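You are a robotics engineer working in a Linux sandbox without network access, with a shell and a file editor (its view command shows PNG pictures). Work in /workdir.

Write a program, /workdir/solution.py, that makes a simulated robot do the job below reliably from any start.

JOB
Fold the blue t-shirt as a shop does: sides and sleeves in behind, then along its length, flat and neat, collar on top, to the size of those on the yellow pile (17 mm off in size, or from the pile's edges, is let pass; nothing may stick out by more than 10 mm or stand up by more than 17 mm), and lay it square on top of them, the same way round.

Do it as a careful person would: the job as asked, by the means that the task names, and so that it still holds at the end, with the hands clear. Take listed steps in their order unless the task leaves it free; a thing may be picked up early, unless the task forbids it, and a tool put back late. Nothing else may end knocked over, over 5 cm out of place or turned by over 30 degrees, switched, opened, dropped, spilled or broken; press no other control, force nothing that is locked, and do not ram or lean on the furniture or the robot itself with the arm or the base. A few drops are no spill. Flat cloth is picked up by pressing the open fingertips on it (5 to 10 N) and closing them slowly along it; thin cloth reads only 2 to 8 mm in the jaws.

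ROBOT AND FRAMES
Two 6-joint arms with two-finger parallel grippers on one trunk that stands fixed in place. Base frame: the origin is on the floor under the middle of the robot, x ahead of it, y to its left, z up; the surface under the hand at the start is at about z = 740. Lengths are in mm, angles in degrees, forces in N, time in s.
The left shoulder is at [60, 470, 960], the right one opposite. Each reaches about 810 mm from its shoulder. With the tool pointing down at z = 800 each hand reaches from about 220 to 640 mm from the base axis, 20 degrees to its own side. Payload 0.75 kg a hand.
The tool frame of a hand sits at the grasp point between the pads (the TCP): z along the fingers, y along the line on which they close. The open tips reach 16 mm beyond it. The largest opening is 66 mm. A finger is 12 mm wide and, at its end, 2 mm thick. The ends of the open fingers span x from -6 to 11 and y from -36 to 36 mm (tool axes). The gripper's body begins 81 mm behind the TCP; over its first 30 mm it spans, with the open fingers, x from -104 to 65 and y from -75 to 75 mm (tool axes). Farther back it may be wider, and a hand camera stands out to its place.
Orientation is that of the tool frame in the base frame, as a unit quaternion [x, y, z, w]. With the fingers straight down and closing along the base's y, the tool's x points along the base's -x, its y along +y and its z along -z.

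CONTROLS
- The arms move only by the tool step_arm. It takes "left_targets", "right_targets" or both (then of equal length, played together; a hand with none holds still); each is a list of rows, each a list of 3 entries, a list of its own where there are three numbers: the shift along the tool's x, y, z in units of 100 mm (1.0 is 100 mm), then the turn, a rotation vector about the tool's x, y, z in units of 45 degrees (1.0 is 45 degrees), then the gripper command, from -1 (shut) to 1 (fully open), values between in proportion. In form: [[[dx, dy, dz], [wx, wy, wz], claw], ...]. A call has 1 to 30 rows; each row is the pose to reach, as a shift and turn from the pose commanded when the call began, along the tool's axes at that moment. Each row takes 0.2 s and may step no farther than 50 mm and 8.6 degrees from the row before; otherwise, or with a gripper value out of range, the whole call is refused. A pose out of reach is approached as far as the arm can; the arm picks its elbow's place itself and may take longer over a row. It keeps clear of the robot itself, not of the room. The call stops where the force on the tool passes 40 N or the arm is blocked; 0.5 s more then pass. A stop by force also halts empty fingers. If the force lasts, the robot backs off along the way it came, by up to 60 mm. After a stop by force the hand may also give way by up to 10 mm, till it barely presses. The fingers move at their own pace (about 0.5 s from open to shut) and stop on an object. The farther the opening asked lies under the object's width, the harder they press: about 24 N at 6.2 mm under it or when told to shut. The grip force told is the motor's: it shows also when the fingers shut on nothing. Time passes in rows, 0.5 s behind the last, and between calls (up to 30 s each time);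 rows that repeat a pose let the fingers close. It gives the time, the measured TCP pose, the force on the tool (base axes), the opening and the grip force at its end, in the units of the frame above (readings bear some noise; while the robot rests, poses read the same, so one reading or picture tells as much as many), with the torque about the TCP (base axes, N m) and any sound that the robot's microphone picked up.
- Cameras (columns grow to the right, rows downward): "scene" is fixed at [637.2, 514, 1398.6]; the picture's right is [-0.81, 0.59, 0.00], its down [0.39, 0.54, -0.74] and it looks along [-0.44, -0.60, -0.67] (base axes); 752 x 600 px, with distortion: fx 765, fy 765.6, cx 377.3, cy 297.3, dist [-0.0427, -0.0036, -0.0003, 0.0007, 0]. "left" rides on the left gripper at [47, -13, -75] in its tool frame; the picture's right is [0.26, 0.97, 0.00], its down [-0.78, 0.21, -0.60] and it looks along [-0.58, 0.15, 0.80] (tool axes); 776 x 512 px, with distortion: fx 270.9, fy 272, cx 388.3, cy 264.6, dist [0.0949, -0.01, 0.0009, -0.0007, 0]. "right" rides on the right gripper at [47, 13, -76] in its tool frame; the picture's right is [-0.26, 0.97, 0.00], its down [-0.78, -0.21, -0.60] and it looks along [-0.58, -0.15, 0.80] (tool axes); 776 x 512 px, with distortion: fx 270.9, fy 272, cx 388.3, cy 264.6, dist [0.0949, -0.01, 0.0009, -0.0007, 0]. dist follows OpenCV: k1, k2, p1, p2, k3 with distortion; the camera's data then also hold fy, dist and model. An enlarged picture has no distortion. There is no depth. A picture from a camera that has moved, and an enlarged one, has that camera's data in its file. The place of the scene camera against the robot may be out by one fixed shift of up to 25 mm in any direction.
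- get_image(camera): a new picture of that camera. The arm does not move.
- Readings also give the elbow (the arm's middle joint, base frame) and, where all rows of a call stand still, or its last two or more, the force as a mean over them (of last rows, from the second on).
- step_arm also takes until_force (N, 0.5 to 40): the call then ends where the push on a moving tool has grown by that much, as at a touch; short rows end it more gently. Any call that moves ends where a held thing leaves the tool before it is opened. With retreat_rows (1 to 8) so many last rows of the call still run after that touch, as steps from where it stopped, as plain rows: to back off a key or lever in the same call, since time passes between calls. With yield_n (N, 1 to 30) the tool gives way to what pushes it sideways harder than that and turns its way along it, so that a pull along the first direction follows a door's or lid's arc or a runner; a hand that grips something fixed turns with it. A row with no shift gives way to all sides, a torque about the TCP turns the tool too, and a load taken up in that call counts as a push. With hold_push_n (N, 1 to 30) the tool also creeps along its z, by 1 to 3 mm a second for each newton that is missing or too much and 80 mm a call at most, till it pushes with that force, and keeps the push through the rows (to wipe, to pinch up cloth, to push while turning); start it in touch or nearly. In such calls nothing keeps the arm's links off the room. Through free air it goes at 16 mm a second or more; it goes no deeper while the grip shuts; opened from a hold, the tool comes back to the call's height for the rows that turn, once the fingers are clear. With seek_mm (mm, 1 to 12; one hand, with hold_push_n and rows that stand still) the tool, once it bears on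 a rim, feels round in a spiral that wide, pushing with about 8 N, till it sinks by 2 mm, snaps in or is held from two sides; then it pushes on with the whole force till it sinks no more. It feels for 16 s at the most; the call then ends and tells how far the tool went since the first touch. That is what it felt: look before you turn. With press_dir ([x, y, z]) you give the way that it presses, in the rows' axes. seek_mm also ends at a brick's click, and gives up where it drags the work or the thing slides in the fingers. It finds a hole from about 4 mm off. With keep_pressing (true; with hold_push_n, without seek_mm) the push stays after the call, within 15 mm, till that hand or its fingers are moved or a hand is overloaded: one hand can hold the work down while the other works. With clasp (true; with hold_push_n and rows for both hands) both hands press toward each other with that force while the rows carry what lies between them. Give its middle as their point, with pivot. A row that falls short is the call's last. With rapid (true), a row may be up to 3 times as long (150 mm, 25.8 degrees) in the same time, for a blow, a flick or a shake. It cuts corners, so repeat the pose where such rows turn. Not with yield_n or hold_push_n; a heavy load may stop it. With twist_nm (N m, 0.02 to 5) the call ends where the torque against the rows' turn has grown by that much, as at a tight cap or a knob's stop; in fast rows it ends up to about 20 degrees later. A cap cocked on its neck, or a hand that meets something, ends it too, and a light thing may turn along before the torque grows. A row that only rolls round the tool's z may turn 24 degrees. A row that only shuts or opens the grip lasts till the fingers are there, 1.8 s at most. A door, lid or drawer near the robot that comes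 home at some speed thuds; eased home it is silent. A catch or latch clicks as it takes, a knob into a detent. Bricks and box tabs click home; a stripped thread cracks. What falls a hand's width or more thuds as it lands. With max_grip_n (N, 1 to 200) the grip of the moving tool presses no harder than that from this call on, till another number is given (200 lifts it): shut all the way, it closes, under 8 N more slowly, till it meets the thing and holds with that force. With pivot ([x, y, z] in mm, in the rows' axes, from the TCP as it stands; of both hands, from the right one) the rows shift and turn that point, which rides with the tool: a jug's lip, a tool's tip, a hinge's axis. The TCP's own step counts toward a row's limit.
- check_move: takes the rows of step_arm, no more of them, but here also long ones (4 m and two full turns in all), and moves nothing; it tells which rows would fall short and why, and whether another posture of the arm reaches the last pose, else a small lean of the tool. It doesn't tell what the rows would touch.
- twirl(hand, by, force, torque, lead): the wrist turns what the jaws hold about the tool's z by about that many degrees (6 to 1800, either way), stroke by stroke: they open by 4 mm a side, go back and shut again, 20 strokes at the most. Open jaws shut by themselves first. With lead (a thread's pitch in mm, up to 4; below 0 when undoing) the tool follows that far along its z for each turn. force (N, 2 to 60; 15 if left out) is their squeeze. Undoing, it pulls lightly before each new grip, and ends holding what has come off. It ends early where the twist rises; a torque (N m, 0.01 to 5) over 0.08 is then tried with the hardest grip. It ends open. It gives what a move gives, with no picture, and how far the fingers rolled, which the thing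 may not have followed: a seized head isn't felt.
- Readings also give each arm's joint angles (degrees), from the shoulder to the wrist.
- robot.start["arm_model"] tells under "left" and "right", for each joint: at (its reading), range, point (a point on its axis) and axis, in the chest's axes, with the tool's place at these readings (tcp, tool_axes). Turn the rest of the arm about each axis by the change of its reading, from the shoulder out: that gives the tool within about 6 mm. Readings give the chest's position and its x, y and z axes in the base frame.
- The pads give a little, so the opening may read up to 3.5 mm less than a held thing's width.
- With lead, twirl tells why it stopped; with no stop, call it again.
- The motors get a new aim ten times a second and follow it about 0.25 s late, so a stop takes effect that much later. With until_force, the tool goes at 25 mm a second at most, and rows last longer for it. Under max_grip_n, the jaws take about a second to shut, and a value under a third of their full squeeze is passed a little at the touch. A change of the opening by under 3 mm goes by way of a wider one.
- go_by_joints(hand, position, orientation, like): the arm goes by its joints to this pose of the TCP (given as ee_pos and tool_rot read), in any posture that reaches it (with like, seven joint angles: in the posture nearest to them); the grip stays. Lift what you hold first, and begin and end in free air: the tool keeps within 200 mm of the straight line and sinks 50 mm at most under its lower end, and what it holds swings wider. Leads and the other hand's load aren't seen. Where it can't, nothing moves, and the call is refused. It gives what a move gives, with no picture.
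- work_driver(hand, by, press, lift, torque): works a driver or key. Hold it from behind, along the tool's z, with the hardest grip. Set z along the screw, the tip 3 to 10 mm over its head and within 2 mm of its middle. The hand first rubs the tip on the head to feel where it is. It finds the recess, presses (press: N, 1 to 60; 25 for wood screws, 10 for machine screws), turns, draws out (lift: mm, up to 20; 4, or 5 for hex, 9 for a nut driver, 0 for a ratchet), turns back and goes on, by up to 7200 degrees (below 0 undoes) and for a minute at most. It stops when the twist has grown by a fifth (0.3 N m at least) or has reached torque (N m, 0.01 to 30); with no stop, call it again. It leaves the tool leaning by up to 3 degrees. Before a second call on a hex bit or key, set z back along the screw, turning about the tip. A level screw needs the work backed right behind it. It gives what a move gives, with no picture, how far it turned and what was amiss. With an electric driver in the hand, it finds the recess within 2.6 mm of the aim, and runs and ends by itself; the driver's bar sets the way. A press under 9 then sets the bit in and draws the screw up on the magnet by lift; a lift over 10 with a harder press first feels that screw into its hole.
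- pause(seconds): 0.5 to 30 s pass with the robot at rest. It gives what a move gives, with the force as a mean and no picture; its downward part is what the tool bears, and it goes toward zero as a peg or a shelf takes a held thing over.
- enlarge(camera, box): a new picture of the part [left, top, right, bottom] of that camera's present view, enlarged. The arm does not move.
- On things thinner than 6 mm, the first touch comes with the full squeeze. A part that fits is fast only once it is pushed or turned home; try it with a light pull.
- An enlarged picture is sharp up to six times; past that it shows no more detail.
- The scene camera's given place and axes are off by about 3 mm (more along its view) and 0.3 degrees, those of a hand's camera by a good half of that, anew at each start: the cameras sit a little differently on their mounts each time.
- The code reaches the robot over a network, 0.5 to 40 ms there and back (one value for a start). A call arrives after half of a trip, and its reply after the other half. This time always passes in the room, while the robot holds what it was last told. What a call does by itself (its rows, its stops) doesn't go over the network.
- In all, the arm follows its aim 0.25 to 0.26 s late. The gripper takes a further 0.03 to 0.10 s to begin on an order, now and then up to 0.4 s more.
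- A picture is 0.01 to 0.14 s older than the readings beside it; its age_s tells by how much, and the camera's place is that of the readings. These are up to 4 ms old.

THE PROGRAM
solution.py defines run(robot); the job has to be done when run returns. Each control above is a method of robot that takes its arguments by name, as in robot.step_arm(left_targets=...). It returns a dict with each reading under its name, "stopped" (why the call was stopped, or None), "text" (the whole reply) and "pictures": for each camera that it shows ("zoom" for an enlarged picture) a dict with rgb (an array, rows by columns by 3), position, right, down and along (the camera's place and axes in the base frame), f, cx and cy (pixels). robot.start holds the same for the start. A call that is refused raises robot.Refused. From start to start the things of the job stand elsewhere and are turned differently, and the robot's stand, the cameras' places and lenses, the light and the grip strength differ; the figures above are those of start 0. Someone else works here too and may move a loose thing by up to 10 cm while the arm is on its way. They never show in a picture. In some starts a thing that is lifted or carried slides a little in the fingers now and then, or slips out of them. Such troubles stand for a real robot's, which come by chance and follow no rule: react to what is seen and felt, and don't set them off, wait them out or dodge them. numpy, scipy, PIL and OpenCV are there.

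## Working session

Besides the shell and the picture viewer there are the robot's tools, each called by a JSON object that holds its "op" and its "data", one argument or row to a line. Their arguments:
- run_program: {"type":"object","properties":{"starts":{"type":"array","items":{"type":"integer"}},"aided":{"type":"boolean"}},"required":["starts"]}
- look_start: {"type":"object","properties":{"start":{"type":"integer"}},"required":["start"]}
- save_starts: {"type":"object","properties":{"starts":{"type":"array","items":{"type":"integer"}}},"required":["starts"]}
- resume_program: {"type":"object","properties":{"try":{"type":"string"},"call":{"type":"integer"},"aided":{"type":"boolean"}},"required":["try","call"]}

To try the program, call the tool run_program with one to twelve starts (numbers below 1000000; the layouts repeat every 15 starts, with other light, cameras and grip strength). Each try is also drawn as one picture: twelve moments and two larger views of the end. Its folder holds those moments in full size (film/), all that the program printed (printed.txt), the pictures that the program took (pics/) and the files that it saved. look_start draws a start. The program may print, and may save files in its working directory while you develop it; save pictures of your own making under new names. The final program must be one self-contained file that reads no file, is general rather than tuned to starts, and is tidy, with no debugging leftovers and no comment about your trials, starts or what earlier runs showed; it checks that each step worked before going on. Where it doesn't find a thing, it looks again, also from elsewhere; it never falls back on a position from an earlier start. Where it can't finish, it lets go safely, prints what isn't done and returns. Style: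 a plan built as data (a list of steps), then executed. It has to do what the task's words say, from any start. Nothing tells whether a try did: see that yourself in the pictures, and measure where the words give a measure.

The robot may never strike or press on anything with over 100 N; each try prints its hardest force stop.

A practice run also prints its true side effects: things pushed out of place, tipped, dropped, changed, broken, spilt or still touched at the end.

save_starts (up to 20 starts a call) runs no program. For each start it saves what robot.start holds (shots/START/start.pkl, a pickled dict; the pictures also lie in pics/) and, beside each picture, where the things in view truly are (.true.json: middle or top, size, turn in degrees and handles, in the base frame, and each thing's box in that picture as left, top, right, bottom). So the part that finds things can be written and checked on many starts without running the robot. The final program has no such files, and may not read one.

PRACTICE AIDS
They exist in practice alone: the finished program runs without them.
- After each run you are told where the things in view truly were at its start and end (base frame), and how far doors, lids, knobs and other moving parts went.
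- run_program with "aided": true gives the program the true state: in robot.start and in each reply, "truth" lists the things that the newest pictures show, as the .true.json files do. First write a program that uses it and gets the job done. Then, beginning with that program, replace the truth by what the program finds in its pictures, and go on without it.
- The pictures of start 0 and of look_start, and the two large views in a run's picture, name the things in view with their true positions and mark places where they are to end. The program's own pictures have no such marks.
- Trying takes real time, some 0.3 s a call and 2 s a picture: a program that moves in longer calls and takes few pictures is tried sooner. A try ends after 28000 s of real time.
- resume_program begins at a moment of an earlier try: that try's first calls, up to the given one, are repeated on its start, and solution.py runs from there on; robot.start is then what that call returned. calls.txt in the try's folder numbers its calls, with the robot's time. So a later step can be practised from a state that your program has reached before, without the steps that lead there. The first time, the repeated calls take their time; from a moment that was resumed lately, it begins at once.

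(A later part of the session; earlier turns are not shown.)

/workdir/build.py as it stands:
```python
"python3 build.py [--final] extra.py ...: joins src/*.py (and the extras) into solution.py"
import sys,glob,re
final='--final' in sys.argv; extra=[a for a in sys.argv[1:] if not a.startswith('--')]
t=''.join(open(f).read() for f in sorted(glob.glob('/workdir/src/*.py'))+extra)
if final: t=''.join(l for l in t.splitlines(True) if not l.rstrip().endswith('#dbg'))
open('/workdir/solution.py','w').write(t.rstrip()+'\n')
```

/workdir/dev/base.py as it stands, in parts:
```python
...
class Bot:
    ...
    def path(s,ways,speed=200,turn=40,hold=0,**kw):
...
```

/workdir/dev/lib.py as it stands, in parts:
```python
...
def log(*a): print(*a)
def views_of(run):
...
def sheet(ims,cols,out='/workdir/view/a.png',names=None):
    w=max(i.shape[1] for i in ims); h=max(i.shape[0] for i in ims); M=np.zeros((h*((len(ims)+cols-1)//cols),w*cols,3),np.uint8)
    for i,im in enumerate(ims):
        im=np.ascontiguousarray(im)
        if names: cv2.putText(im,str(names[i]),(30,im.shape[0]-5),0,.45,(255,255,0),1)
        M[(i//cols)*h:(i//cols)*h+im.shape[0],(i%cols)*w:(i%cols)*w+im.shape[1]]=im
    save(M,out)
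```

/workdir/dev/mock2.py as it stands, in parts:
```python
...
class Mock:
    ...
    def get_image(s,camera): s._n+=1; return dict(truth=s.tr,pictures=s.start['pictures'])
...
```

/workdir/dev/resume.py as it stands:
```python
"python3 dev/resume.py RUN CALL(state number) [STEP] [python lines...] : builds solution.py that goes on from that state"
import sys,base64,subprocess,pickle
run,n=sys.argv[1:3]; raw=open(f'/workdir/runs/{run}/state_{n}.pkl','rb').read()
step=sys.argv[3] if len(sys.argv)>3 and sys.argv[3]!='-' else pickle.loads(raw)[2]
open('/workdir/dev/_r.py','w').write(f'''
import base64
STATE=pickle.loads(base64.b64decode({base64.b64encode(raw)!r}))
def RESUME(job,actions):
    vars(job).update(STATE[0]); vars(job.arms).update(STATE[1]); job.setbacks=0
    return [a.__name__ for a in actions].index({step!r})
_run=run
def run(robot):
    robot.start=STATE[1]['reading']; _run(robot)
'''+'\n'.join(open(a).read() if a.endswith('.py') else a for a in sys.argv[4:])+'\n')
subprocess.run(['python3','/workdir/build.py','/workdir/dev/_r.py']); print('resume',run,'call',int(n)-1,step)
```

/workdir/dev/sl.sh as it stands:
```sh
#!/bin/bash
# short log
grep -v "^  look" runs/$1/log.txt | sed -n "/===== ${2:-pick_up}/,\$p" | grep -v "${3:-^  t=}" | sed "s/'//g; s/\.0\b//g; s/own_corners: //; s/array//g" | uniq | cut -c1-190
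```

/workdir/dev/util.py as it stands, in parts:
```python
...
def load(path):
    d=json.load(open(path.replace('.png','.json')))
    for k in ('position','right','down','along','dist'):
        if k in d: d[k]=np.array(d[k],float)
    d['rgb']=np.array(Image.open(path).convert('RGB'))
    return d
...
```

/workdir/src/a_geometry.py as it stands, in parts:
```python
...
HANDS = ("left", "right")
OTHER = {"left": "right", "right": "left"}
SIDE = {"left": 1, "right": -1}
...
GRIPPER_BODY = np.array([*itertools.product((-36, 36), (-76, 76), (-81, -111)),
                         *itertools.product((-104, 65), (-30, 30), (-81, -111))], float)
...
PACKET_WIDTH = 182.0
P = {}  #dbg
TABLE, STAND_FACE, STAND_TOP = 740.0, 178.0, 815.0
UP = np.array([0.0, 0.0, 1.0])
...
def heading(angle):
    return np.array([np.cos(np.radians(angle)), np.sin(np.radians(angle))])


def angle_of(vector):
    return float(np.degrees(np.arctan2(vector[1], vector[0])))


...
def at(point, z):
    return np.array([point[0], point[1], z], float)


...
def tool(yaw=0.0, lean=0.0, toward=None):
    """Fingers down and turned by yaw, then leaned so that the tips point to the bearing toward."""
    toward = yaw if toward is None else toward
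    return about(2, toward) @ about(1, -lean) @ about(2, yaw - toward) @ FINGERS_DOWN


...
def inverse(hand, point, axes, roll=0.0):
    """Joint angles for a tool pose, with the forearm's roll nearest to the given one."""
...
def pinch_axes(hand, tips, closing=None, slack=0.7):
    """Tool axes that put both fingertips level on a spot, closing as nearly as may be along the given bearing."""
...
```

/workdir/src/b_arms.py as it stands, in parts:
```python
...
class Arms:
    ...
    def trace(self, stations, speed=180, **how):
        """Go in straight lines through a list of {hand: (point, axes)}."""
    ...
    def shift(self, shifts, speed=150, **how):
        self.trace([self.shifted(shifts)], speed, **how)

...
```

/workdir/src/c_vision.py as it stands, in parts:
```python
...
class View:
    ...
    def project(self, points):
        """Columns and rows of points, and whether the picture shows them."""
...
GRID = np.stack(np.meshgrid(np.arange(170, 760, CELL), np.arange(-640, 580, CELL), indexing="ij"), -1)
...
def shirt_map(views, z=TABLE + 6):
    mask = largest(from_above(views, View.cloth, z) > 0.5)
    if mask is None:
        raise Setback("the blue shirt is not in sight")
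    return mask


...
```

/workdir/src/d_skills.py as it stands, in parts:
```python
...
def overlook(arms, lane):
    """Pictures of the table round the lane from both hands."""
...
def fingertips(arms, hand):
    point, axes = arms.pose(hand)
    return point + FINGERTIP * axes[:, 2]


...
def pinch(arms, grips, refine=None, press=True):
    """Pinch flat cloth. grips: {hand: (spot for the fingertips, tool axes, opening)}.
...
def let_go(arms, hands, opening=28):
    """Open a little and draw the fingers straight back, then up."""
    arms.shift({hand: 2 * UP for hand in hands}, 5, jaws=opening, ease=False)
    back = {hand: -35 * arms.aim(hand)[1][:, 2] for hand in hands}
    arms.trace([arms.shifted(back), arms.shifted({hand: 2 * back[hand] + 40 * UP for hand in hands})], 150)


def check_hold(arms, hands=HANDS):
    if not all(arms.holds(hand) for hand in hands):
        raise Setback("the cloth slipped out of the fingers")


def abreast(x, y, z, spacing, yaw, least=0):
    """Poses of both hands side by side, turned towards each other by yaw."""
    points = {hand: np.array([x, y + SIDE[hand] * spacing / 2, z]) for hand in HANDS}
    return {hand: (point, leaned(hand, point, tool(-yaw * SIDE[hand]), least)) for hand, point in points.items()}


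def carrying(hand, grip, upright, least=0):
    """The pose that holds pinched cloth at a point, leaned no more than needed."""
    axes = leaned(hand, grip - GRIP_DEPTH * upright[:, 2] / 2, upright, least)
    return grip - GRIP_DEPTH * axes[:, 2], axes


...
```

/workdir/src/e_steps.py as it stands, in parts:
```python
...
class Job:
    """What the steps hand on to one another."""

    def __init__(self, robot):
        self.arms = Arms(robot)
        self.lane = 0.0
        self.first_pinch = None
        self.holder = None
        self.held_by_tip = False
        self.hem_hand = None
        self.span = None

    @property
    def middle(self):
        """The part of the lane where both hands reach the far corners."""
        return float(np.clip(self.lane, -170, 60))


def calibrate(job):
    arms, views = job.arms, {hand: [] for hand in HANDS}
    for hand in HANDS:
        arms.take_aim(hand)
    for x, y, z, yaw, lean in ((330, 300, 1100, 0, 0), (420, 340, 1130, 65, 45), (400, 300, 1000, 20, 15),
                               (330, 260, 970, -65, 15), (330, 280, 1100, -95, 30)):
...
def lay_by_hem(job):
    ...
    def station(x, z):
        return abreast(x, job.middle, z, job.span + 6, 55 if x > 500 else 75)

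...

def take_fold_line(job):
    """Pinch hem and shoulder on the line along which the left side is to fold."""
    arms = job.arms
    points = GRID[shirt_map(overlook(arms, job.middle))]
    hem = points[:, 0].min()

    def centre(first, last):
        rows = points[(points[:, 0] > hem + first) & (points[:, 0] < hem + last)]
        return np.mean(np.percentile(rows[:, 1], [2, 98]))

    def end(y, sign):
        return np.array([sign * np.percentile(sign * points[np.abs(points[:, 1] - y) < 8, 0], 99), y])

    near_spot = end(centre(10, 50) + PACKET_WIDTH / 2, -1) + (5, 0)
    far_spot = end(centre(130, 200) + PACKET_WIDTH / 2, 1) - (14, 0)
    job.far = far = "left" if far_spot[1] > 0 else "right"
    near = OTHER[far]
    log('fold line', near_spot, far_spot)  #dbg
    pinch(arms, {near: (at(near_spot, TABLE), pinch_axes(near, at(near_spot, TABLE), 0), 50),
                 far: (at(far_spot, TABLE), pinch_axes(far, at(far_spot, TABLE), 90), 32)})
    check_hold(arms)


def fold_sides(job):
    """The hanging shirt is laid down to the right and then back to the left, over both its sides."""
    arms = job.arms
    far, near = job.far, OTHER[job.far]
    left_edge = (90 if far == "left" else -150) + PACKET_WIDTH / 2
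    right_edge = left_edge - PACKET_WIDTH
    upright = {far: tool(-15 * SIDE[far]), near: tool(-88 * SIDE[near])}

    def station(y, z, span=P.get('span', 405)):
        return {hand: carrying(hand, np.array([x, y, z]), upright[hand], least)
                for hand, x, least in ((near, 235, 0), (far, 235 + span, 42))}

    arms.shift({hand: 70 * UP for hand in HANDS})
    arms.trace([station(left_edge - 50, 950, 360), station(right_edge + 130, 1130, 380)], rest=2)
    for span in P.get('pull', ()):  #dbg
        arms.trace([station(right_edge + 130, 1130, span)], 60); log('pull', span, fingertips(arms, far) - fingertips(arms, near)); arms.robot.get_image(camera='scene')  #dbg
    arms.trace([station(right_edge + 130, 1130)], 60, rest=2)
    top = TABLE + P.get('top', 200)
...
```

View /workdir/runs/035_start7/film.png

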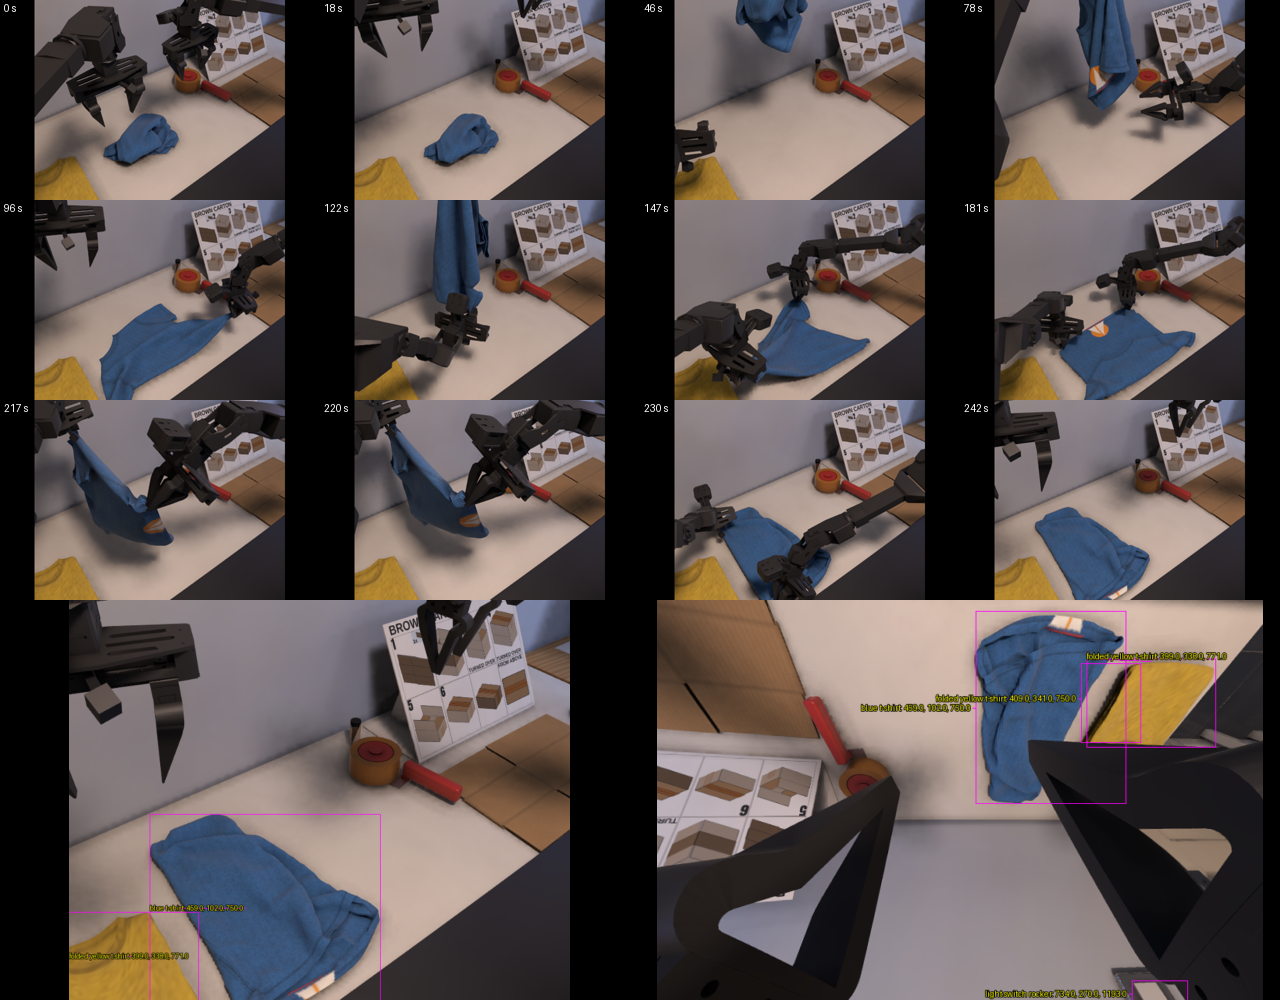

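```bash
cd /workdir; dev/sl.sh 035_start7 take_fold_line "^NOTHING" | cut -c1-150 | tail -42
```

```text
  t=209.3 r=57 #16 l [586. 117. 766.] err [-4.7  0.4 -6.9] rot 1 w 31.6 F [-5.2, 3.6, 5.8] q [-39.  58.  57.  25.  45. -54.]
pinch miss {right: ([-2.6,  0.4,  8.2]), left: ([0.5, 3. , 4.4])}
  t=212.2 r=65 #17 r [276. 106. 766.] err [ 2.7 -3.2 -1.9] rot 1 w 3.1 F [-1, -4.9, 6.2] q [ 67.  55.  60.  11.  47. -29.]
  t=212.2 r=65 #17 l [586. 117. 766.] err [-2.8 -0.3 -7.3] rot 1 w 2.7 F [-5.1, 2.7, 3.8] q [-39.  58.  57.  25.  45. -54.]
===== fold_sides call 17 t 212.2
  t=213.7 r=70 #18 l [586. 117. 836.] err [ -8.6   4.3 -30.2] rot 3 w 2.7 F [0.7, 0.2, -3.1] q [-39.  51.  56.  22.  52. -50.]
  t=213.7 r=70 #18 r [276. 106. 836.] err [ -1.3 -11.2 -30.8] rot 3 w 3.1 F [-0.8, -1.4, -3.9] q [ 67.  49.  58.   9.  55. -27.]
  t=216.8 r=80 #19 r [ 232.  120. 1138.] err [  5.    0.3 -28.9] rot 3 w 3.1 F [1.7, 0.9, -2.8] q [ 74.  23.  56.   0.  53. -14.]
  t=216.8 r=80 #19 l [ 607.  134. 1137.] err [ -2.   -8.6 -24. ] rot 3 w 2.7 F [-2.3, 0, -1.1] q [-32.  26.  55.   0.  46. -17.]
  t=217.5 r=83 #20 r [ 232.  120. 1138.] err [  6.    0.  -28.9] rot 3 w 3.1 F [2.2, 2.3, -2] q [ 74.  23.  56.   0.  53. -14.]
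  t=217.5 r=83 #20 l [ 612.  134. 1137.] err [ -5.1  -7.9 -16.8] rot 2 w 2.7 F [-9.5, 4.8, -4] q [-31.  27.  53.  -0.  46. -16.]
pull 385 [375.4 -11.8  12.6]
  t=218.3 r=86 #22 r [ 232.  120. 1138.] err [ 10.1  -1.2 -28.9] rot 3 w 3.1 F [3.2, 1.2, -2.2] q [ 74.  23.  56.   0.  53. -14.]
  t=218.3 r=86 #22 l [ 621.  134. 1137.] err [ -5.7 -10.2 -12.3] rot 2 w 2.7 F [-0.4, -1.2, 2.3] q [-31.  27.  54.  -0.  42. -16.]
pull 395 [380.8 -12.9  17.3]
  t=219.2 r=89 #24 r [ 232.  120. 1138.] err [ 12.1  -2.1 -27.8] rot 3 w 3.2 F [3.7, 0.8, -1.5] q [ 74.  23.  56.   0.  53. -14.]
  t=219.2 r=89 #24 l [ 631.  134. 1137.] err [ -7.3  -9.4 -17.1] rot 3 w 2.7 F [-11.1, 4.5, -4.2] q [-30.  30.  50.  -0.  43. -15.]
pull 405 [387.1 -11.3  11.3]
  t=220 r=92 #26 r [ 232.  120. 1138.] err [ 16.8  -3.5 -27. ] rot 3 w 3.2 F [4.1, 1.9, -1.9] q [ 74.  23.  56.   0.  53. -14.]
  t=220 r=92 #26 l [ 641.  134. 1136.] err [ -9.1 -13.1 -10.3] rot 2 w 2.7 F [-2.1, -1.3, 1.7] q [-30.  30.  51.  -0.  39. -15.]
pull 415 [390.7 -13.7  17.6]
  t=220.7 r=95 #28 r [ 232.  120. 1138.] err [ 20.1  -4.5 -27. ] rot 4 w 3.2 F [6, 1.9, -1.8] q [ 74.  23.  56.   0.  53. -14.]
  t=220.7 r=95 #28 l [ 651.  134. 1135.] err [-10.7 -15.5 -10.2] rot 2 w 2.7 F [-4.3, -0.8, 2.6] q [-30.  31.  52.   0.  34. -15.]
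pull 425 [395.7 -15.1  17.9]
  t=222.1 r=99 #30 r [ 232.  120. 1138.] err [ 17.8  -3.8 -27. ] rot 3 w 3.2 F [3.8, 1.1, -0.6] q [ 74.  23.  56.   0.  53. -14.]
  t=222.1 r=99 #30 l [ 631.  134. 1137.] err [ -2.7  -8.  -25.9] rot 3 w 2.7 F [-4, 1.2, -2.7] q [-30.  30.  50.  -0.  43. -15.]
  t=226 r=111 #31 r [235. -21. 952.] err [  8.3  -3.2 -16. ] rot 2 w 3.2 F [5.6, 7.2, -0.2] q [ 69.  26.  74.   0.  80. -19.]
  t=226 r=111 #31 l [632. -14. 945.] err [ -8.9  -4.6 -20.4] rot 3 w 2.7 F [-6.8, 3.3, 0] q [-40.  53.  51.  -0.  11. -25.]
  t=229.8 r=124 #33 r [236. 174. 778.] err [ 9.4 -5.4  0.2] rot 1 w 3.1 F [-0.7, -10, 10.8] q [ 71.  58.  57.  26.  34. -35.]
  t=229.8 r=124 #33 l [633. 185. 777.] err [-11.   -9.5 -15.9] rot 2 w 2.7 F [1.5, -3.8, 0.7] q [-26.  50.  78.  -0.  11. -11.]
  t=235.9 r=146 #35 l [633. 185. 779.] err [ -5.9   1.6 -18.9] rot 2 w 27.7 F [5.1, -2.7, -1.2] q [-26.  50.  78.  -0.  11. -11.]
  t=235.9 r=146 #35 r [236. 174. 780.] err [ 8.8 -3.9 -2. ] rot 1 w 28.1 F [0.3, -6.8, 10] q [ 71.  58.  57.  25.  34. -35.]
  t=237.6 r=150 #36 l [591. 205. 871.] err [ -5.   -0.3 -20. ] rot 2 w 27.5 F [4.8, -3.4, -2.4] q [-26.  32.  92.  -0.  15. -11.]
  t=237.6 r=150 #36 r [239. 133. 876.] err [ -2.5  -2.5 -26.1] rot 2 w 28.1 F [2.9, 7.2, -2.5] q [ 69.  41.  70.  25.  38. -35.]
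===== take_middle call 36 t 237.6
  t=240.8 r=151 #37 l [ 385.  260. 1180.] err [  3.6  -2.  -16.3] rot 2 w 65.6 F [1.1, -0.8, -2.2] q [-34.   4.  63.   3. 104. -13.]
  t=240.8 r=151 #37 r [ 385. -130. 1180.] err [  2.7   6.4 -18.1] rot 3 w 65.1 F [0.6, 0.1, -1] q [48. 13. 51. -5. 94. 28.]
  truth {[[288, -48, 753], [265, 182, 754], [550, 75, 754], [523, 122, 741]], neck: [650, 102, 748], lies_open: 0.55, top_z: 774}
  t=242.3 r=154 #40 l [ 290.  260. 1180.] err [ 6.8 -3.3 -7. ] rot 1 w 65.6 F [3.4, -2.8, 4.3] q [-42.  -5.  72.   0. 113. -22.]
  t=242.3 r=154 #40 r [ 290. -130. 1180.] err [  8.    5.1 -11.3] rot 1 w 65.1 F [3.7, 5.4, 4.3] q [ 56.  10.  54.  -0. 107.  36.]
  truth {[[288, -48, 753], [265, 182, 754], [550, 75, 754], [523, 122, 741]], neck: [650, 102, 748], lies_open: 0.55, top_z: 774}
===== end call 43
```

```bash
cd /workdir; cat > dev/sc.py <<'E'
"python3 dev/sc.py RUN [scene idx list] [hand idx list] : scene pictures + top views"
import sys; sys.path.insert(0,'/workdir/dev')
from lib import *
run='/workdir/runs/'+sys.argv[1]
fs=sorted(glob.glob(run+'/pics/*scene.png'))
ims=[cv2.resize(load(fs[i])['rgb'],(420,335),interpolation=cv2.INTER_AREA) for i in eval(sys.argv[2])]
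N=[os.path.basename(fs[i]) for i in eval(sys.argv[2])]
if len(sys.argv)>3:
    V=views_of(run)
    for g in eval(sys.argv[3]):
        vs=[V[i] for i in g]; z=float(sys.argv[4]) if len(sys.argv)>4 else 750
        ims.append(mosaic(vs,z)); N.append(vs[0].n)
sheet([np.uint8(255*(i/255.)**.75) for i in ims],3,names=N)
E
cat >> dev/lib.py <<'E'
def mosaic(vs,z=750,s=1.5,size=(335,420),yc=None,x1=700):
    if yc is None:
        try: yc=GRID[shirt_map(vs,z)][:,1].mean()
        except Setback: yc=0
    xs=x1-s*np.arange(size[0]); ys=yc+s*size[1]/2-s*np.arange(size[1])
    Pn=np.stack(list(np.meshgrid(xs,ys,indexing='ij'))+[np.full(size,z)],-1); T=np.zeros(size+(3,)); W=np.zeros(size)
    for v in vs:
        c,r,ok=v.project(Pn); d=np.linalg.norm(Pn-v.position,axis=-1); w=ok*((v.position[2]-z)/d)**30/d**2
        T+=w[...,None]*cv2.remap(v.rgb,np.float32(c),np.float32(r),cv2.INTER_CUBIC); W+=w
    im=np.uint8(T/np.maximum(W,1e-300)[...,None])
    for x in range(200,800,50): cv2.line(im,(0,int((x1-x)/s)),(6,int((x1-x)/s)),(0,255,0)); x%100 or cv2.putText(im,str(x),(7,int((x1-x)/s)+4),0,.35,(0,120,0))
    for y in range(-600,700,50): cv2.line(im,(int((ys[0]-y)/s),0),(int((ys[0]-y)/s),6),(0,255,0)); y%100 or cv2.putText(im,str(y),(int((ys[0]-y)/s)-10,16),0,.35,(0,120,0))
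    return im
E
python3 dev/sc.py 035_start7 "[-4,-3,-2,-1]" "[range(0,4),range(-4,0)]"; grep "fold line" runs/035_start7/log.txt
```

```text
fold line [279. 107.] [588. 115.]
```

View /workdir/view/a.png

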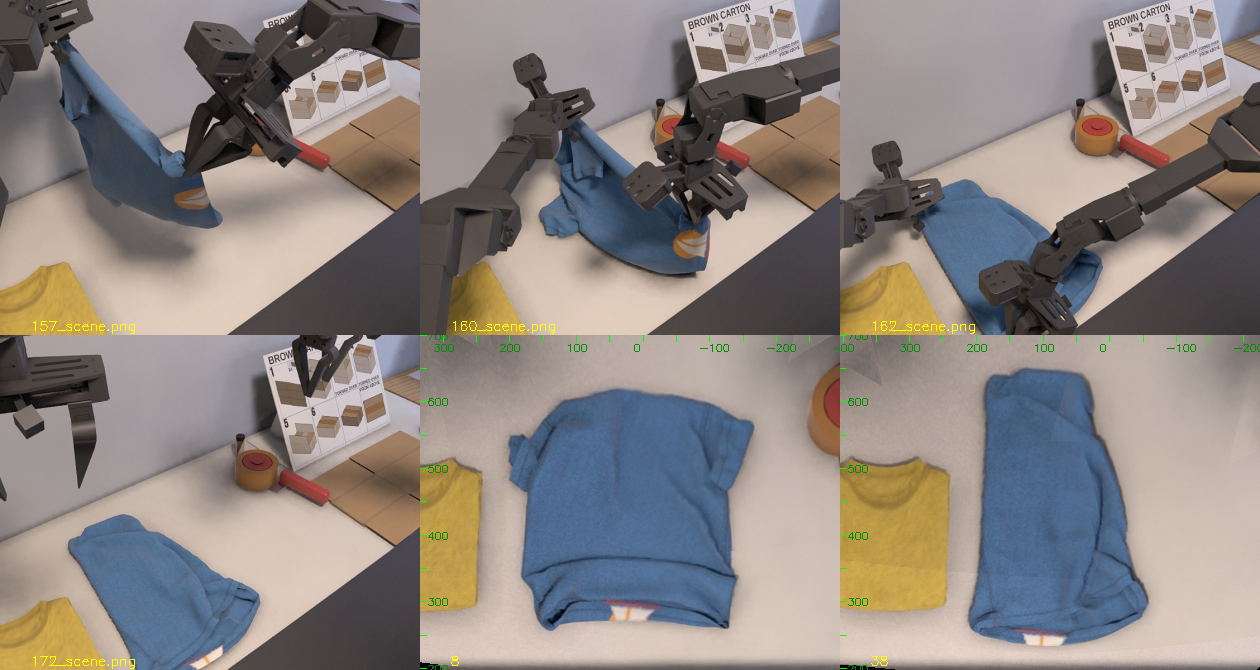

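```bash
cd /workdir; python3 - <<'E'
p='/workdir/src/e_steps.py'; t=open(p).read()
i=t.index('def take_fold_line'); t=t[:i]+'''def take_fold_line(job):
    """Pinch hem and shoulder on the line along which the first side is to fold."""
    arms, far, near = job.arms, job.far, OTHER[job.far]
    points = GRID[shirt_map(overlook(arms, job.strip))]
    hem = points[:, 0].min()

    def line(first, last):
        rows = points[(points[:, 0] > hem + first) & (points[:, 0] < hem + last)]
        return np.mean(np.percentile(rows[:, 1], [2, 98])) + SIDE[near] * PACKET_WIDTH / 2

    def end(y, sign):
        return np.array([sign * np.percentile(sign * points[np.abs(points[:, 1] - y) < 8, 0], 99), y, TABLE])

    near_spot, far_spot = end(line(10, 50), -1) + (5, 0, 0), end(line(130, 200), 1) - (14, 0, 0)
    log('fold line', near_spot, far_spot)  #dbg
    pinch(arms, {near: (near_spot, pinch_axes(near, near_spot, 0), 50),
                 far: (far_spot, pinch_axes(far, far_spot, 90), 32)})
    check_hold(arms)
    arms.shift({hand: 90 * UP for hand in HANDS})


def fold_station(job, aside, height, span=412, lean=54):
    """Both hands on the fold line, so far aside from the strip's middle towards the first fold."""
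    far, near = job.far, OTHER[job.far]
    along = heading(10 * SIDE[far])
    middle = (437, job.strip) + aside * heading(10 * SIDE[far] + 90 * SIDE[near])
    return {near: carrying(near, at(middle - span / 2 * along, TABLE + height), tool(80 * SIDE[far]), lean),
            far: carrying(far, at(middle + span / 2 * along, TABLE + height), tool(-15 * SIDE[far]), 42)}


def fold_sides(job):
    """The hanging shirt is laid down one way and then back, over both its sides."""
    arms = job.arms
    for path in P['paths']:  #dbg
        arms.trace([fold_station(job, 60, 230, 370), fold_station(job, 60, 400)], rest=2)
        for part in path:  #dbg
            arms.trace([fold_station(job, *s) for s in part], 110); peek(arms, part[-1])  #dbg
    check_hold(arms)
    let_go(arms, HANDS)


def take_middle(job):
    arms = job.arms
    views = overlook(arms, job.strip)
    arms.robot.get_image(camera='scene')  #dbg
'''
t=t.replace('''return abreast(x, job.middle, z, job.span + 6, 55 if x > 500 else 75)''','''return abreast(x, job.strip, z, job.span + 6, 55 if x > 500 else 75)''')
t=t.replace('''    @property
    def middle(self):''','''    @property
    def far(self):
        """The hand that takes the collar end; the shirt is folded on its side of the table."""
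        return "left" if self.lane > -15 else "right"

    @property
    def strip(self):
        return 90.0 if self.far == "left" else float(np.clip(self.lane + 60, -160, -90))

    @property
    def middle(self):''')
open(p,'w').write(t)
p='/workdir/src/b_arms.py'; t=open(p).read()
t+='''def peek(arms, tag):  #dbg
    T = [t for t in arms.robot.get_image(camera='scene').get('truth') or [] if t['name'].startswith('blue')]  #dbg
    log('peek', tag, [fingertips(arms, h).round() for h in HANDS], *[[t[k] for k in ('own_corners', 'neck', 'top_z')] for t in T])  #dbg
'''
open(p,'w').write(t)
E
cat > dev/p.py <<'E'
P['paths']=[
 [[(60,360),(-20,140),(-105,205)],[(30,70),(91,32)]],
 [[(60,360),(-40,100),(-105,205)],[(10,100),(50,45),(91,32)]],
 [[(60,360),(-110,170),(-125,165)],[(-40,150),(30,60),(91,32)]]]
E
cat > /tmp/a.py <<'E'
import sys; sys.path.insert(0,'/workdir/dev')
from lib import *
class J: pass
for far,strip in (('left',90),('right',-160)):
    j=J(); j.far=far; j.strip=strip
    for s in ((60,400),(-20,140),(-125,165),(50,45),(91,32)):
        o=[]
        for h,(p,a) in fold_station(j,*s).items():
            b=p+GRIPPER_BODY@a.T
            o.append('%s %s lean %.0f to %.0f q%s bx %.0f %.0f bz %.0f'%(h[0],p.round(),np.degrees(np.arccos(-a[2,2])),angle_of(a[:,2]),inverse(h,p,a).round()[1:5],b[:,0].min(),b[:,0].max(),b[:,2].min()))
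        print(s,*o)
E
python3 /tmp/a.py; python3 dev/resume.py 034_start7 104 - dev/p.py
```

```text
(60, 400) r [ 241.  -14. 1147.] lean 54 to 68 q[-6. 96. -0. 36.] bx 134 290 bz 1138 l [ 641.   73. 1144.] lean 72 to -34 q[33. 51. -0. 23.] bx 504 635 bz 1101
(-20, 140) r [228.  65. 887.] lean 54 to 73 q[ 24. 108.   0.  -7.] bx 125 284 bz 879 l [629. 149. 889.] lean 42 to -29 q[41. 71.  0. 26.] bx 507 670 bz 902
(-125, 165) r [210. 168. 912.] lean 54 to 77 q[36. 81.  0.  9.] bx 112 272 bz 906 l [611. 252. 914.] lean 42 to -22 q[27. 90. -0. 21.] bx 486 645 bz 929
(50, 45) r [243.  -5. 792.] lean 54 to 89 q[ 34. 119. -48. -32.] bx 160 322 bz 784 l [641.  81. 793.] lean 45 to -34 q[59. 57. -0. 19.] bx 518 680 bz 800
resume 034_start7 call 103 lay_by_hemTraceback (most recent call last):
  File "/tmp/a.py", line 8, in <module>
    for h,(p,a) in fold_station(j,*s).items():
                   ~~~~~~~~~~~~^^^^^^
  File "<string>", line 811, in fold_station
  File "<string>", line 542, in carrying
  File "<string>", line 130, in leaned
lib.Setback: the left hand does not reach [656.  36. 778.]
```

```bash
cd /workdir; sed -i 's/TABLE, STAND_FACE, STAND_TOP = 740.0, 178.0, 815.0/TABLE, STAND_FACE, STAND_TOP = 740.0, 190.0, 835.0/' src/a_geometry.py
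sed -i 's/heading(10 \* SIDE\[far\]/heading(19 * SIDE[far]/; s/middle = (437, job.strip)/middle = (432, job.strip)/; s/tool(80 \* SIDE\[far\]), lean/tool(100 * SIDE[far]), lean/; s/tool(-15 \* SIDE\[far\]), 42/tool(5 * SIDE[far]), 42/; s/-160, -90/-165, -90/' src/e_steps.py
cat > dev/p.py <<'E'
P['paths']=[
 [[(60,360),(-20,140),(-105,205)],[(30,75),(91,35,395,36)]],
 [[(60,360),(-40,100),(-105,205)],[(10,100),(50,55),(91,35,395,36)]],
 [[(60,360),(-110,170),(-125,165)],[(-40,150),(30,65),(91,35,395,36)]]]
E
sed -i "s/-160/-165/; s/(50,45),(91,32)/(50,55),(91,35,395,36)/" /tmp/a.py; python3 /tmp/a.py; python3 dev/resume.py 034_start7 104 - dev/p.py
```

```text
(60, 400) r [ 253.  -43. 1147.] lean 54 to 66 q[-10. 100.  -0.  36.] bx 137 305 bz 1136 l [ 637.  106. 1145.] lean 66 to -32 q[30. 53. -0. 31.] bx 506 643 bz 1110
(-20, 140) r [228.  33. 887.] lean 54 to 72 q[ 20. 116.  -0. -10.] bx 119 287 bz 877 l [613. 180. 889.] lean 42 to -28 q[35. 81.  0. 22.] bx 494 650 bz 901
(-125, 165) r [194. 132. 912.] lean 54 to 77 q[30. 92. -0.  4.] bx 93 262 bz 902 l [579. 278. 914.] lean 42 to -20 q[ 21. 100.  -0.  17.] bx 458 609 bz 926
(50, 55) r [259. -32. 802.] lean 54 to 127 q[ 40. 101.  72.  57.] bx 230 381 bz 792 l [636. 114. 804.] lean 42 to -32 q[54. 64.  0. 21.] bx 518 677 bz 814
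(91, 35, 395, 36) r [276. -67. 785.] lean 36 to 102 q[ 30. 115.  69.  30.] bx 207 370 bz 811 l [641.  73. 783.] lean 45 to -34 q[61. 54. -0. 20.] bx 522 680 bz 787
(60, 400) l [ 253.  -32. 1147.] lean 54 to -69 q[ 3. 85.  0. 38.] bx 141 310 bz 1137 r [ 637. -180. 1147.] lean 57 to 27 q[25. 55.  0. 43.] bx 508 648 bz 1131
(-20, 140) l [ 228. -108.  887.] lean 54 to -74 q[30. 98.  0. -2.] bx 122 291 bz 877 r [ 613. -254.  889.] lean 42 to 21 q[30. 91. -0. 17.] bx 492 644 bz 901
(-125, 165) l [ 195. -207.  912.] lean 54 to -79 q[43. 68. -0. 15.] bx 96 263 bz 902 r [ 578. -352.  914.] lean 42 to 13 q[ 18. 106.  -0.  15.] bx 456 605 bz 927
(50, 55) l [260. -43. 802.] lean 54 to -130 q[ 48.  82. -67.  59.] bx 235 384 bz 792 r [ 636. -188.  804.] lean 42 to 26 q[47. 78.  0. 14.] bx 516 671 bz 816
(91, 35, 395, 36) l [274.  -8. 785.] lean 36 to -86 q[ 34. 105. -63.  17.] bx 189 352 bz 809 r [ 641. -147.  784.] lean 42 to 29 q[53. 68. -0. 16.] bx 523 679 bz 796
resume 034_start7 call 103 lay_by_hem
```

```bash
cd /workdir; cat > dev/p.py <<'E'
P['paths']=[
 [[(60,360),(-20,140),(-105,215)],[(20,95),(55,65,405,42),(91,42,395,24)]],
 [[(60,360),(-40,110),(-105,215)],[(0,110),(40,65,405,42),(91,42,395,24)]],
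 [[(60,360),(-110,180),(-125,175)],[(-40,160),(20,95),(55,65,405,42),(91,42,395,24)]]]
E
sed -i "s/(50,55),(91,35,395,36)/(20,95),(55,65,405,42),(91,42,395,24)/; s/(60,400),(-20,140),(-125,165),//" /tmp/a.py; python3 /tmp/a.py; python3 dev/resume.py 034_start7 104 - dev/p.py
```

```text
(20, 95) r [244.  -6. 842.] lean 54 to 89 q[ 25. 120. -59. -28.] bx 160 323 bz 833 l [626. 142. 844.] lean 42 to -30 q[45. 72. -0. 21.] bx 508 665 bz 855
(55, 65, 405, 42) r [261. -36. 814.] lean 42 to 106 q[ 29. 112.  73.  34.] bx 197 359 bz 829 l [635. 108. 814.] lean 42 to -32 q[53. 63. -0. 22.] bx 517 676 bz 824
(91, 42, 395, 24) r [273. -65. 793.] lean 24 to 62 q[ 26. 114.   0.  16.] bx 171 338 bz 836 l [641.  73. 790.] lean 45 to -34 q[60. 54. -0. 20.] bx 522 680 bz 794
(20, 95) l [244. -69. 842.] lean 54 to -91 q[ 34. 103.  73. -23.] bx 165 327 bz 834 r [ 626. -216.  844.] lean 42 to 24 q[39. 84. -0. 15.] bx 506 660 bz 856
(55, 65, 405, 42) l [258. -39. 814.] lean 42 to -89 q[ 33. 103. -74.  18.] bx 176 339 bz 828 r [ 634. -183.  814.] lean 42 to 27 q[46. 77. -0. 15.] bx 515 670 bz 827
(91, 42, 395, 24) l [273. -10. 793.] lean 24 to -66 q[34. 97.  0. 25.] bx 174 340 bz 838 r [ 641. -147.  791.] lean 42 to 29 q[53. 69. -0. 17.] bx 523 679 bz 803
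resume 034_start7 call 103 lay_by_hem
```

{"op": "resume_program", "data": {
  "try": "034_start7",
  "call": 103,
  "aided": true
}}

```text
start 7: the program ran to its end; ended at 258 s after 27 calls; force stops 0; side effects: boat tee is still touched; picture: runs/036_start7/film.png
truly, at the start (base frame, mm): blue t-shirt middle [423.0, 50.0, 768.0], its own corners (two of the hem, then the upper outer ends) [[493.0, 16.0, 742.0], [396.0, 16.0, 741.0], [459.0, 129.0, 741.0], [460.0, 83.0, 777.0]], the middle of its top edge [447.0, 87.0, 769.0], 22% lying open; folded yellow t-shirt middle [399.0, 338.0, 771.0], turned -90.0 degrees; folded yellow t-shirt middle [409.0, 341.0, 750.0], turned -93.0 degrees; red tape gun middle [539.0, -306.0, 769.0], turned 10.0 degrees
truly, at the end (base frame, mm): blue t-shirt middle [425.0, 141.0, 807.0], its own corners (two of the hem, then the upper outer ends) [[250.0, 56.0, 846.0], [208.0, 30.0, 742.0], [509.0, 92.0, 745.0], [554.0, 202.0, 805.0]], the middle of its top edge [607.0, 220.0, 781.0], 41% lying open; folded yellow t-shirt middle [404.0, 340.0, 771.0], turned -98.0 degrees; folded yellow t-shirt middle [409.0, 341.0, 750.0], turned -93.0 degrees; light switch rocker middle [734.0, 270.0, 1193.0], turned to 7.0 degrees (shut -7.0, open 7.0)
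truly, parts that move: brown carton left top flap turns from 90 (shut) to 0 (open) degrees: 0 at the start, 0 to 0 on the way, 0 at the end; brown carton left wall turns from 90 (shut) to 0 (open) degrees: 2 at the start, 2 to 2 on the way, 2 at the end; brown carton front top flap turns from 90 (shut) to 0 (open) degrees: 0 at the start, 0 to 0 on the way, 0 at the end; brown carton left bottom flap turns from 90 (shut) to 0 (open) degrees: 0 at the start, 0 to 0 on the way, 0 at the end; brown carton front bottom flap turns from 90 (shut) to 0 (open) degrees: 0 at the start, 0 to 0 on the way, 0 at the end; light switch rocker turns from -7 (shut) to 7 (open) degrees: 7 at the start, 7 to 7 on the way, 7 at the end
fold the sides and sleeves in behind: a move was cut short
```

```bash
cd /workdir; dev/sl.sh 036_start7 lay_by_hem "^NOTHING" | cut -c1-170 | grep -v "^left_\|^right_\|joints allow\|^chest" | awk 'NR<12 || /fold|pinch|peek|STOP|reach|#2[0-9]/'; python3 dev/sc.py 036_start7 "range(1,len(fs))" "[range(0,4)]"
```

```text
===== lay_by_hem call 1 t 182.7
  t=186.2 r=12 #2 l [ 450.  237. 1230.] err [ -0.6  -4.  -17.4] rot 3 w 2 F [-1.1, 0.3, -3.6] q [-31.   7.  53.   0.  91.  44.]
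  t=186.2 r=12 #2 r [ 450.  -57. 1230.] err [  2.4   6.1 -27.6] rot 3 w 1.7 F [-1.4, -0.4, -3.2] q [ 47.  16.  50.   0.  63. -28.]
  t=189.2 r=19 #3 l [ 590.  237. 1230.] err [  0.1  -3.3 -14.1] rot 2 w 2.2 F [-7.1, 3.1, -4.5] q [-24.  16.  51.   0.  59.  31.]
  t=189.2 r=19 #3 r [ 590.  -57. 1230.] err [ -0.6   4.9 -18.1] rot 2 w 1.7 F [-8.4, -6.2, -5.7] q [ 38.  29.  42.  -0.  37. -17.]
  t=194.5 r=35 #4 l [285. 237. 772.] err [ 0.7  0.  -1.6] rot 0 w 2 F [0.6, -1.5, 1.8] q [-46.  20. 127.   0.  33.  29.]
  t=194.5 r=35 #4 r [285. -57. 772.] err [  2.2  -4.4 -10.5] rot 1 w 1.7 F [4.2, 5.2, -1] q [ 61.  39.  90.   0.  52. -14.]
  t=200.8 r=54 #5 l [285. 237. 774.] err [-2.7  2.2 -5. ] rot 1 w 27.9 F [-0.9, 0.8, 0.8] q [-46.  19. 127.   0.  34.  29.]
  t=200.8 r=54 #5 r [285. -57. 774.] err [ -0.2  -5.  -12.9] rot 2 w 27.5 F [0.9, 1.5, 0.7] q [ 61.  38.  90.  -0.  52. -14.]
  t=202.6 r=59 #6 l [285. 237. 884.] err [ -5.9   5.6 -10.7] rot 2 w 27.9 F [0, -0.8, -3.4] q [-46.   3. 122.   0.  55.  29.]
  t=202.6 r=59 #6 r [285. -57. 884.] err [ -0.4  -6.8 -20.2] rot 3 w 27.5 F [-1, -0.7, -2.2] q [ 61.  28.  85.  -0.  68. -14.]
===== take_fold_line call 6 t 202.6
fold line [285.   6. 740.] [586.   6. 740.]
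pinch miss {right: ([-1.6,  0.6,  4.8]), left: ([ 3.2, -1.8,  7. ])}
===== fold_sides call 19 t 233.1
  t=236.8 r=171 #20 r [ 253.  -43. 1147.] err [ 12.5  -4.6 -20.4] rot 3 w 3.2 F [4.3, 1.1, -3.2] q [ 66. -10. 100.  -0.  36. -34.]
  t=236.8 r=171 #20 l [ 637.  106. 1145.] err [ -8.6 -21.3 -37.3] rot 4 w 2.4 F [-0.7, -2.4, -1.4] q [-32.  30.  53.  -0.  31. -37.]
  t=242 r=187 #21 r [201. 113. 962.] err [ 15.7  -8.9 -13.4] rot 2 w 3.2 F [2.4, -5.5, -0.7] q [ 76.  22.  94.   0.   9. -24.]
  t=242 r=187 #21 l [585. 259. 964.] err [ -7.1 -12.9 -22.6] rot 3 w 2.4 F [2.9, -4.2, -1.1] q [-22.  19.  93.   0.  26. -27.]
peek (-105, 215) [([587., 242., 929.]), ([220., 116., 939.])] [[[238, 77, 895], [213, 88, 756], [481, 144, 741], [550, 198, 840]], [586, 245, 802], 955]
  t=246.9 r=205 #23 r [273. -65. 793.] err [ 4.4 -5.7 -9.6] rot 1 w 3.2 F [4.4, 2.1, -2.6] q [ 62.  26. 114.   0.  16. -38.]
  t=246.9 r=205 #23 l [641.  73. 790.] err [-10.   -0.5 -16.7] rot 2 w 2.4 F [-9.8, 4.6, 2] q [-34.  60.  54.  -0.  20. -39.]
peek (91, 42, 395, 24) [([640.,  66., 762.]), ([280., -65., 769.])] [[[302, -115, 750], [218, 89, 752], [485, 141, 741], [580, 111, 746]], [613, 191, 752], 788]
  t=250.5 r=219 #25 r [ 253.  -43. 1147.] err [ 11.5  -3.8 -20.7] rot 3 w 3.2 F [3.9, 0.5, -3.3] q [ 66. -10. 100.  -0.  36. -34.]
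  t=250.5 r=219 #25 l [ 637.  106. 1145.] err [ -6.9 -17.8 -34.4] rot 4 w 2.4 F [-2.1, -1.4, -2.2] q [-32.  30.  53.  -0.  31. -37.]
  t=256.4 r=240 #26 r [201. 113. 962.] err [ 19.8 -28.1 -59. ] rot 3 w 3.2 F [2.1, 2.7, -1.6] q [ 76.  22.  94.   0.   9. -24.]
  t=256.4 r=240 #26 l [585. 259. 964.] err [ -5.7 -23.6 -42.6] rot 3 w 2.4 F [2.9, -4.5, -2.1] q [-22.  19.  93.   0.  26. -27.]
STOP time: 256.4
right hand out of reach, approached as far as the arm can: row 27 (row 27: the arm cant take that pose from this posture; short by 20 mm and 1 degrees)
```

View /workdir/view/a.png

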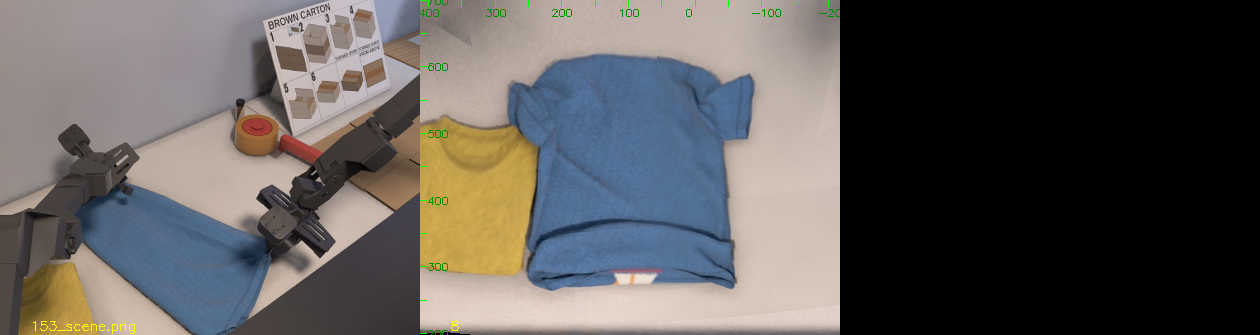

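```bash
cd /workdir; for r in 024 025 027 028; do echo $r $(ls runs/${r}_start7/pics | tr '\n' ' ' | sed 's/[0-9]*_[a-z]*.json//g'); done; cat > /tmp/a.py <<'E'
import sys; sys.path.insert(0,'/workdir/dev')
from lib import *
fs=sorted(glob.glob('/workdir/runs/028_start7/pics/*.png'))[-7:]
fs=sorted(glob.glob('/workdir/runs/024_start7/pics/*scene.png'))[-3:]+[f for f in fs if 'scene' in f or f==fs[-1] or f==fs[-3]]
sheet([np.uint8(255*(cv2.resize(np.array(Image.open(f).convert('RGB')),(420,335),interpolation=cv2.INTER_AREA)/255.)**.75) for f in fs],3,names=[f[14:17]+f[-14:] for f in fs])
E
python3 /tmp/a.py
```

```text
024 085_scene.png 101_left.png 102_right.png 104_left.png 105_right.png 109_scene.png 112_scene.png 115_scene.png 119_scene.png
025 085_scene.png
027 121_scene.png 125_left.png 126_right.png 129_left.png 130_right.png 132_scene.png 134_scene.png 141_scene.png 148_left.png 149_scene.png 151_left.png
028 060_scene.png 063_left.png 064_right.png 073_scene.png 079_left.png 080_right.png 083_scene.png
```

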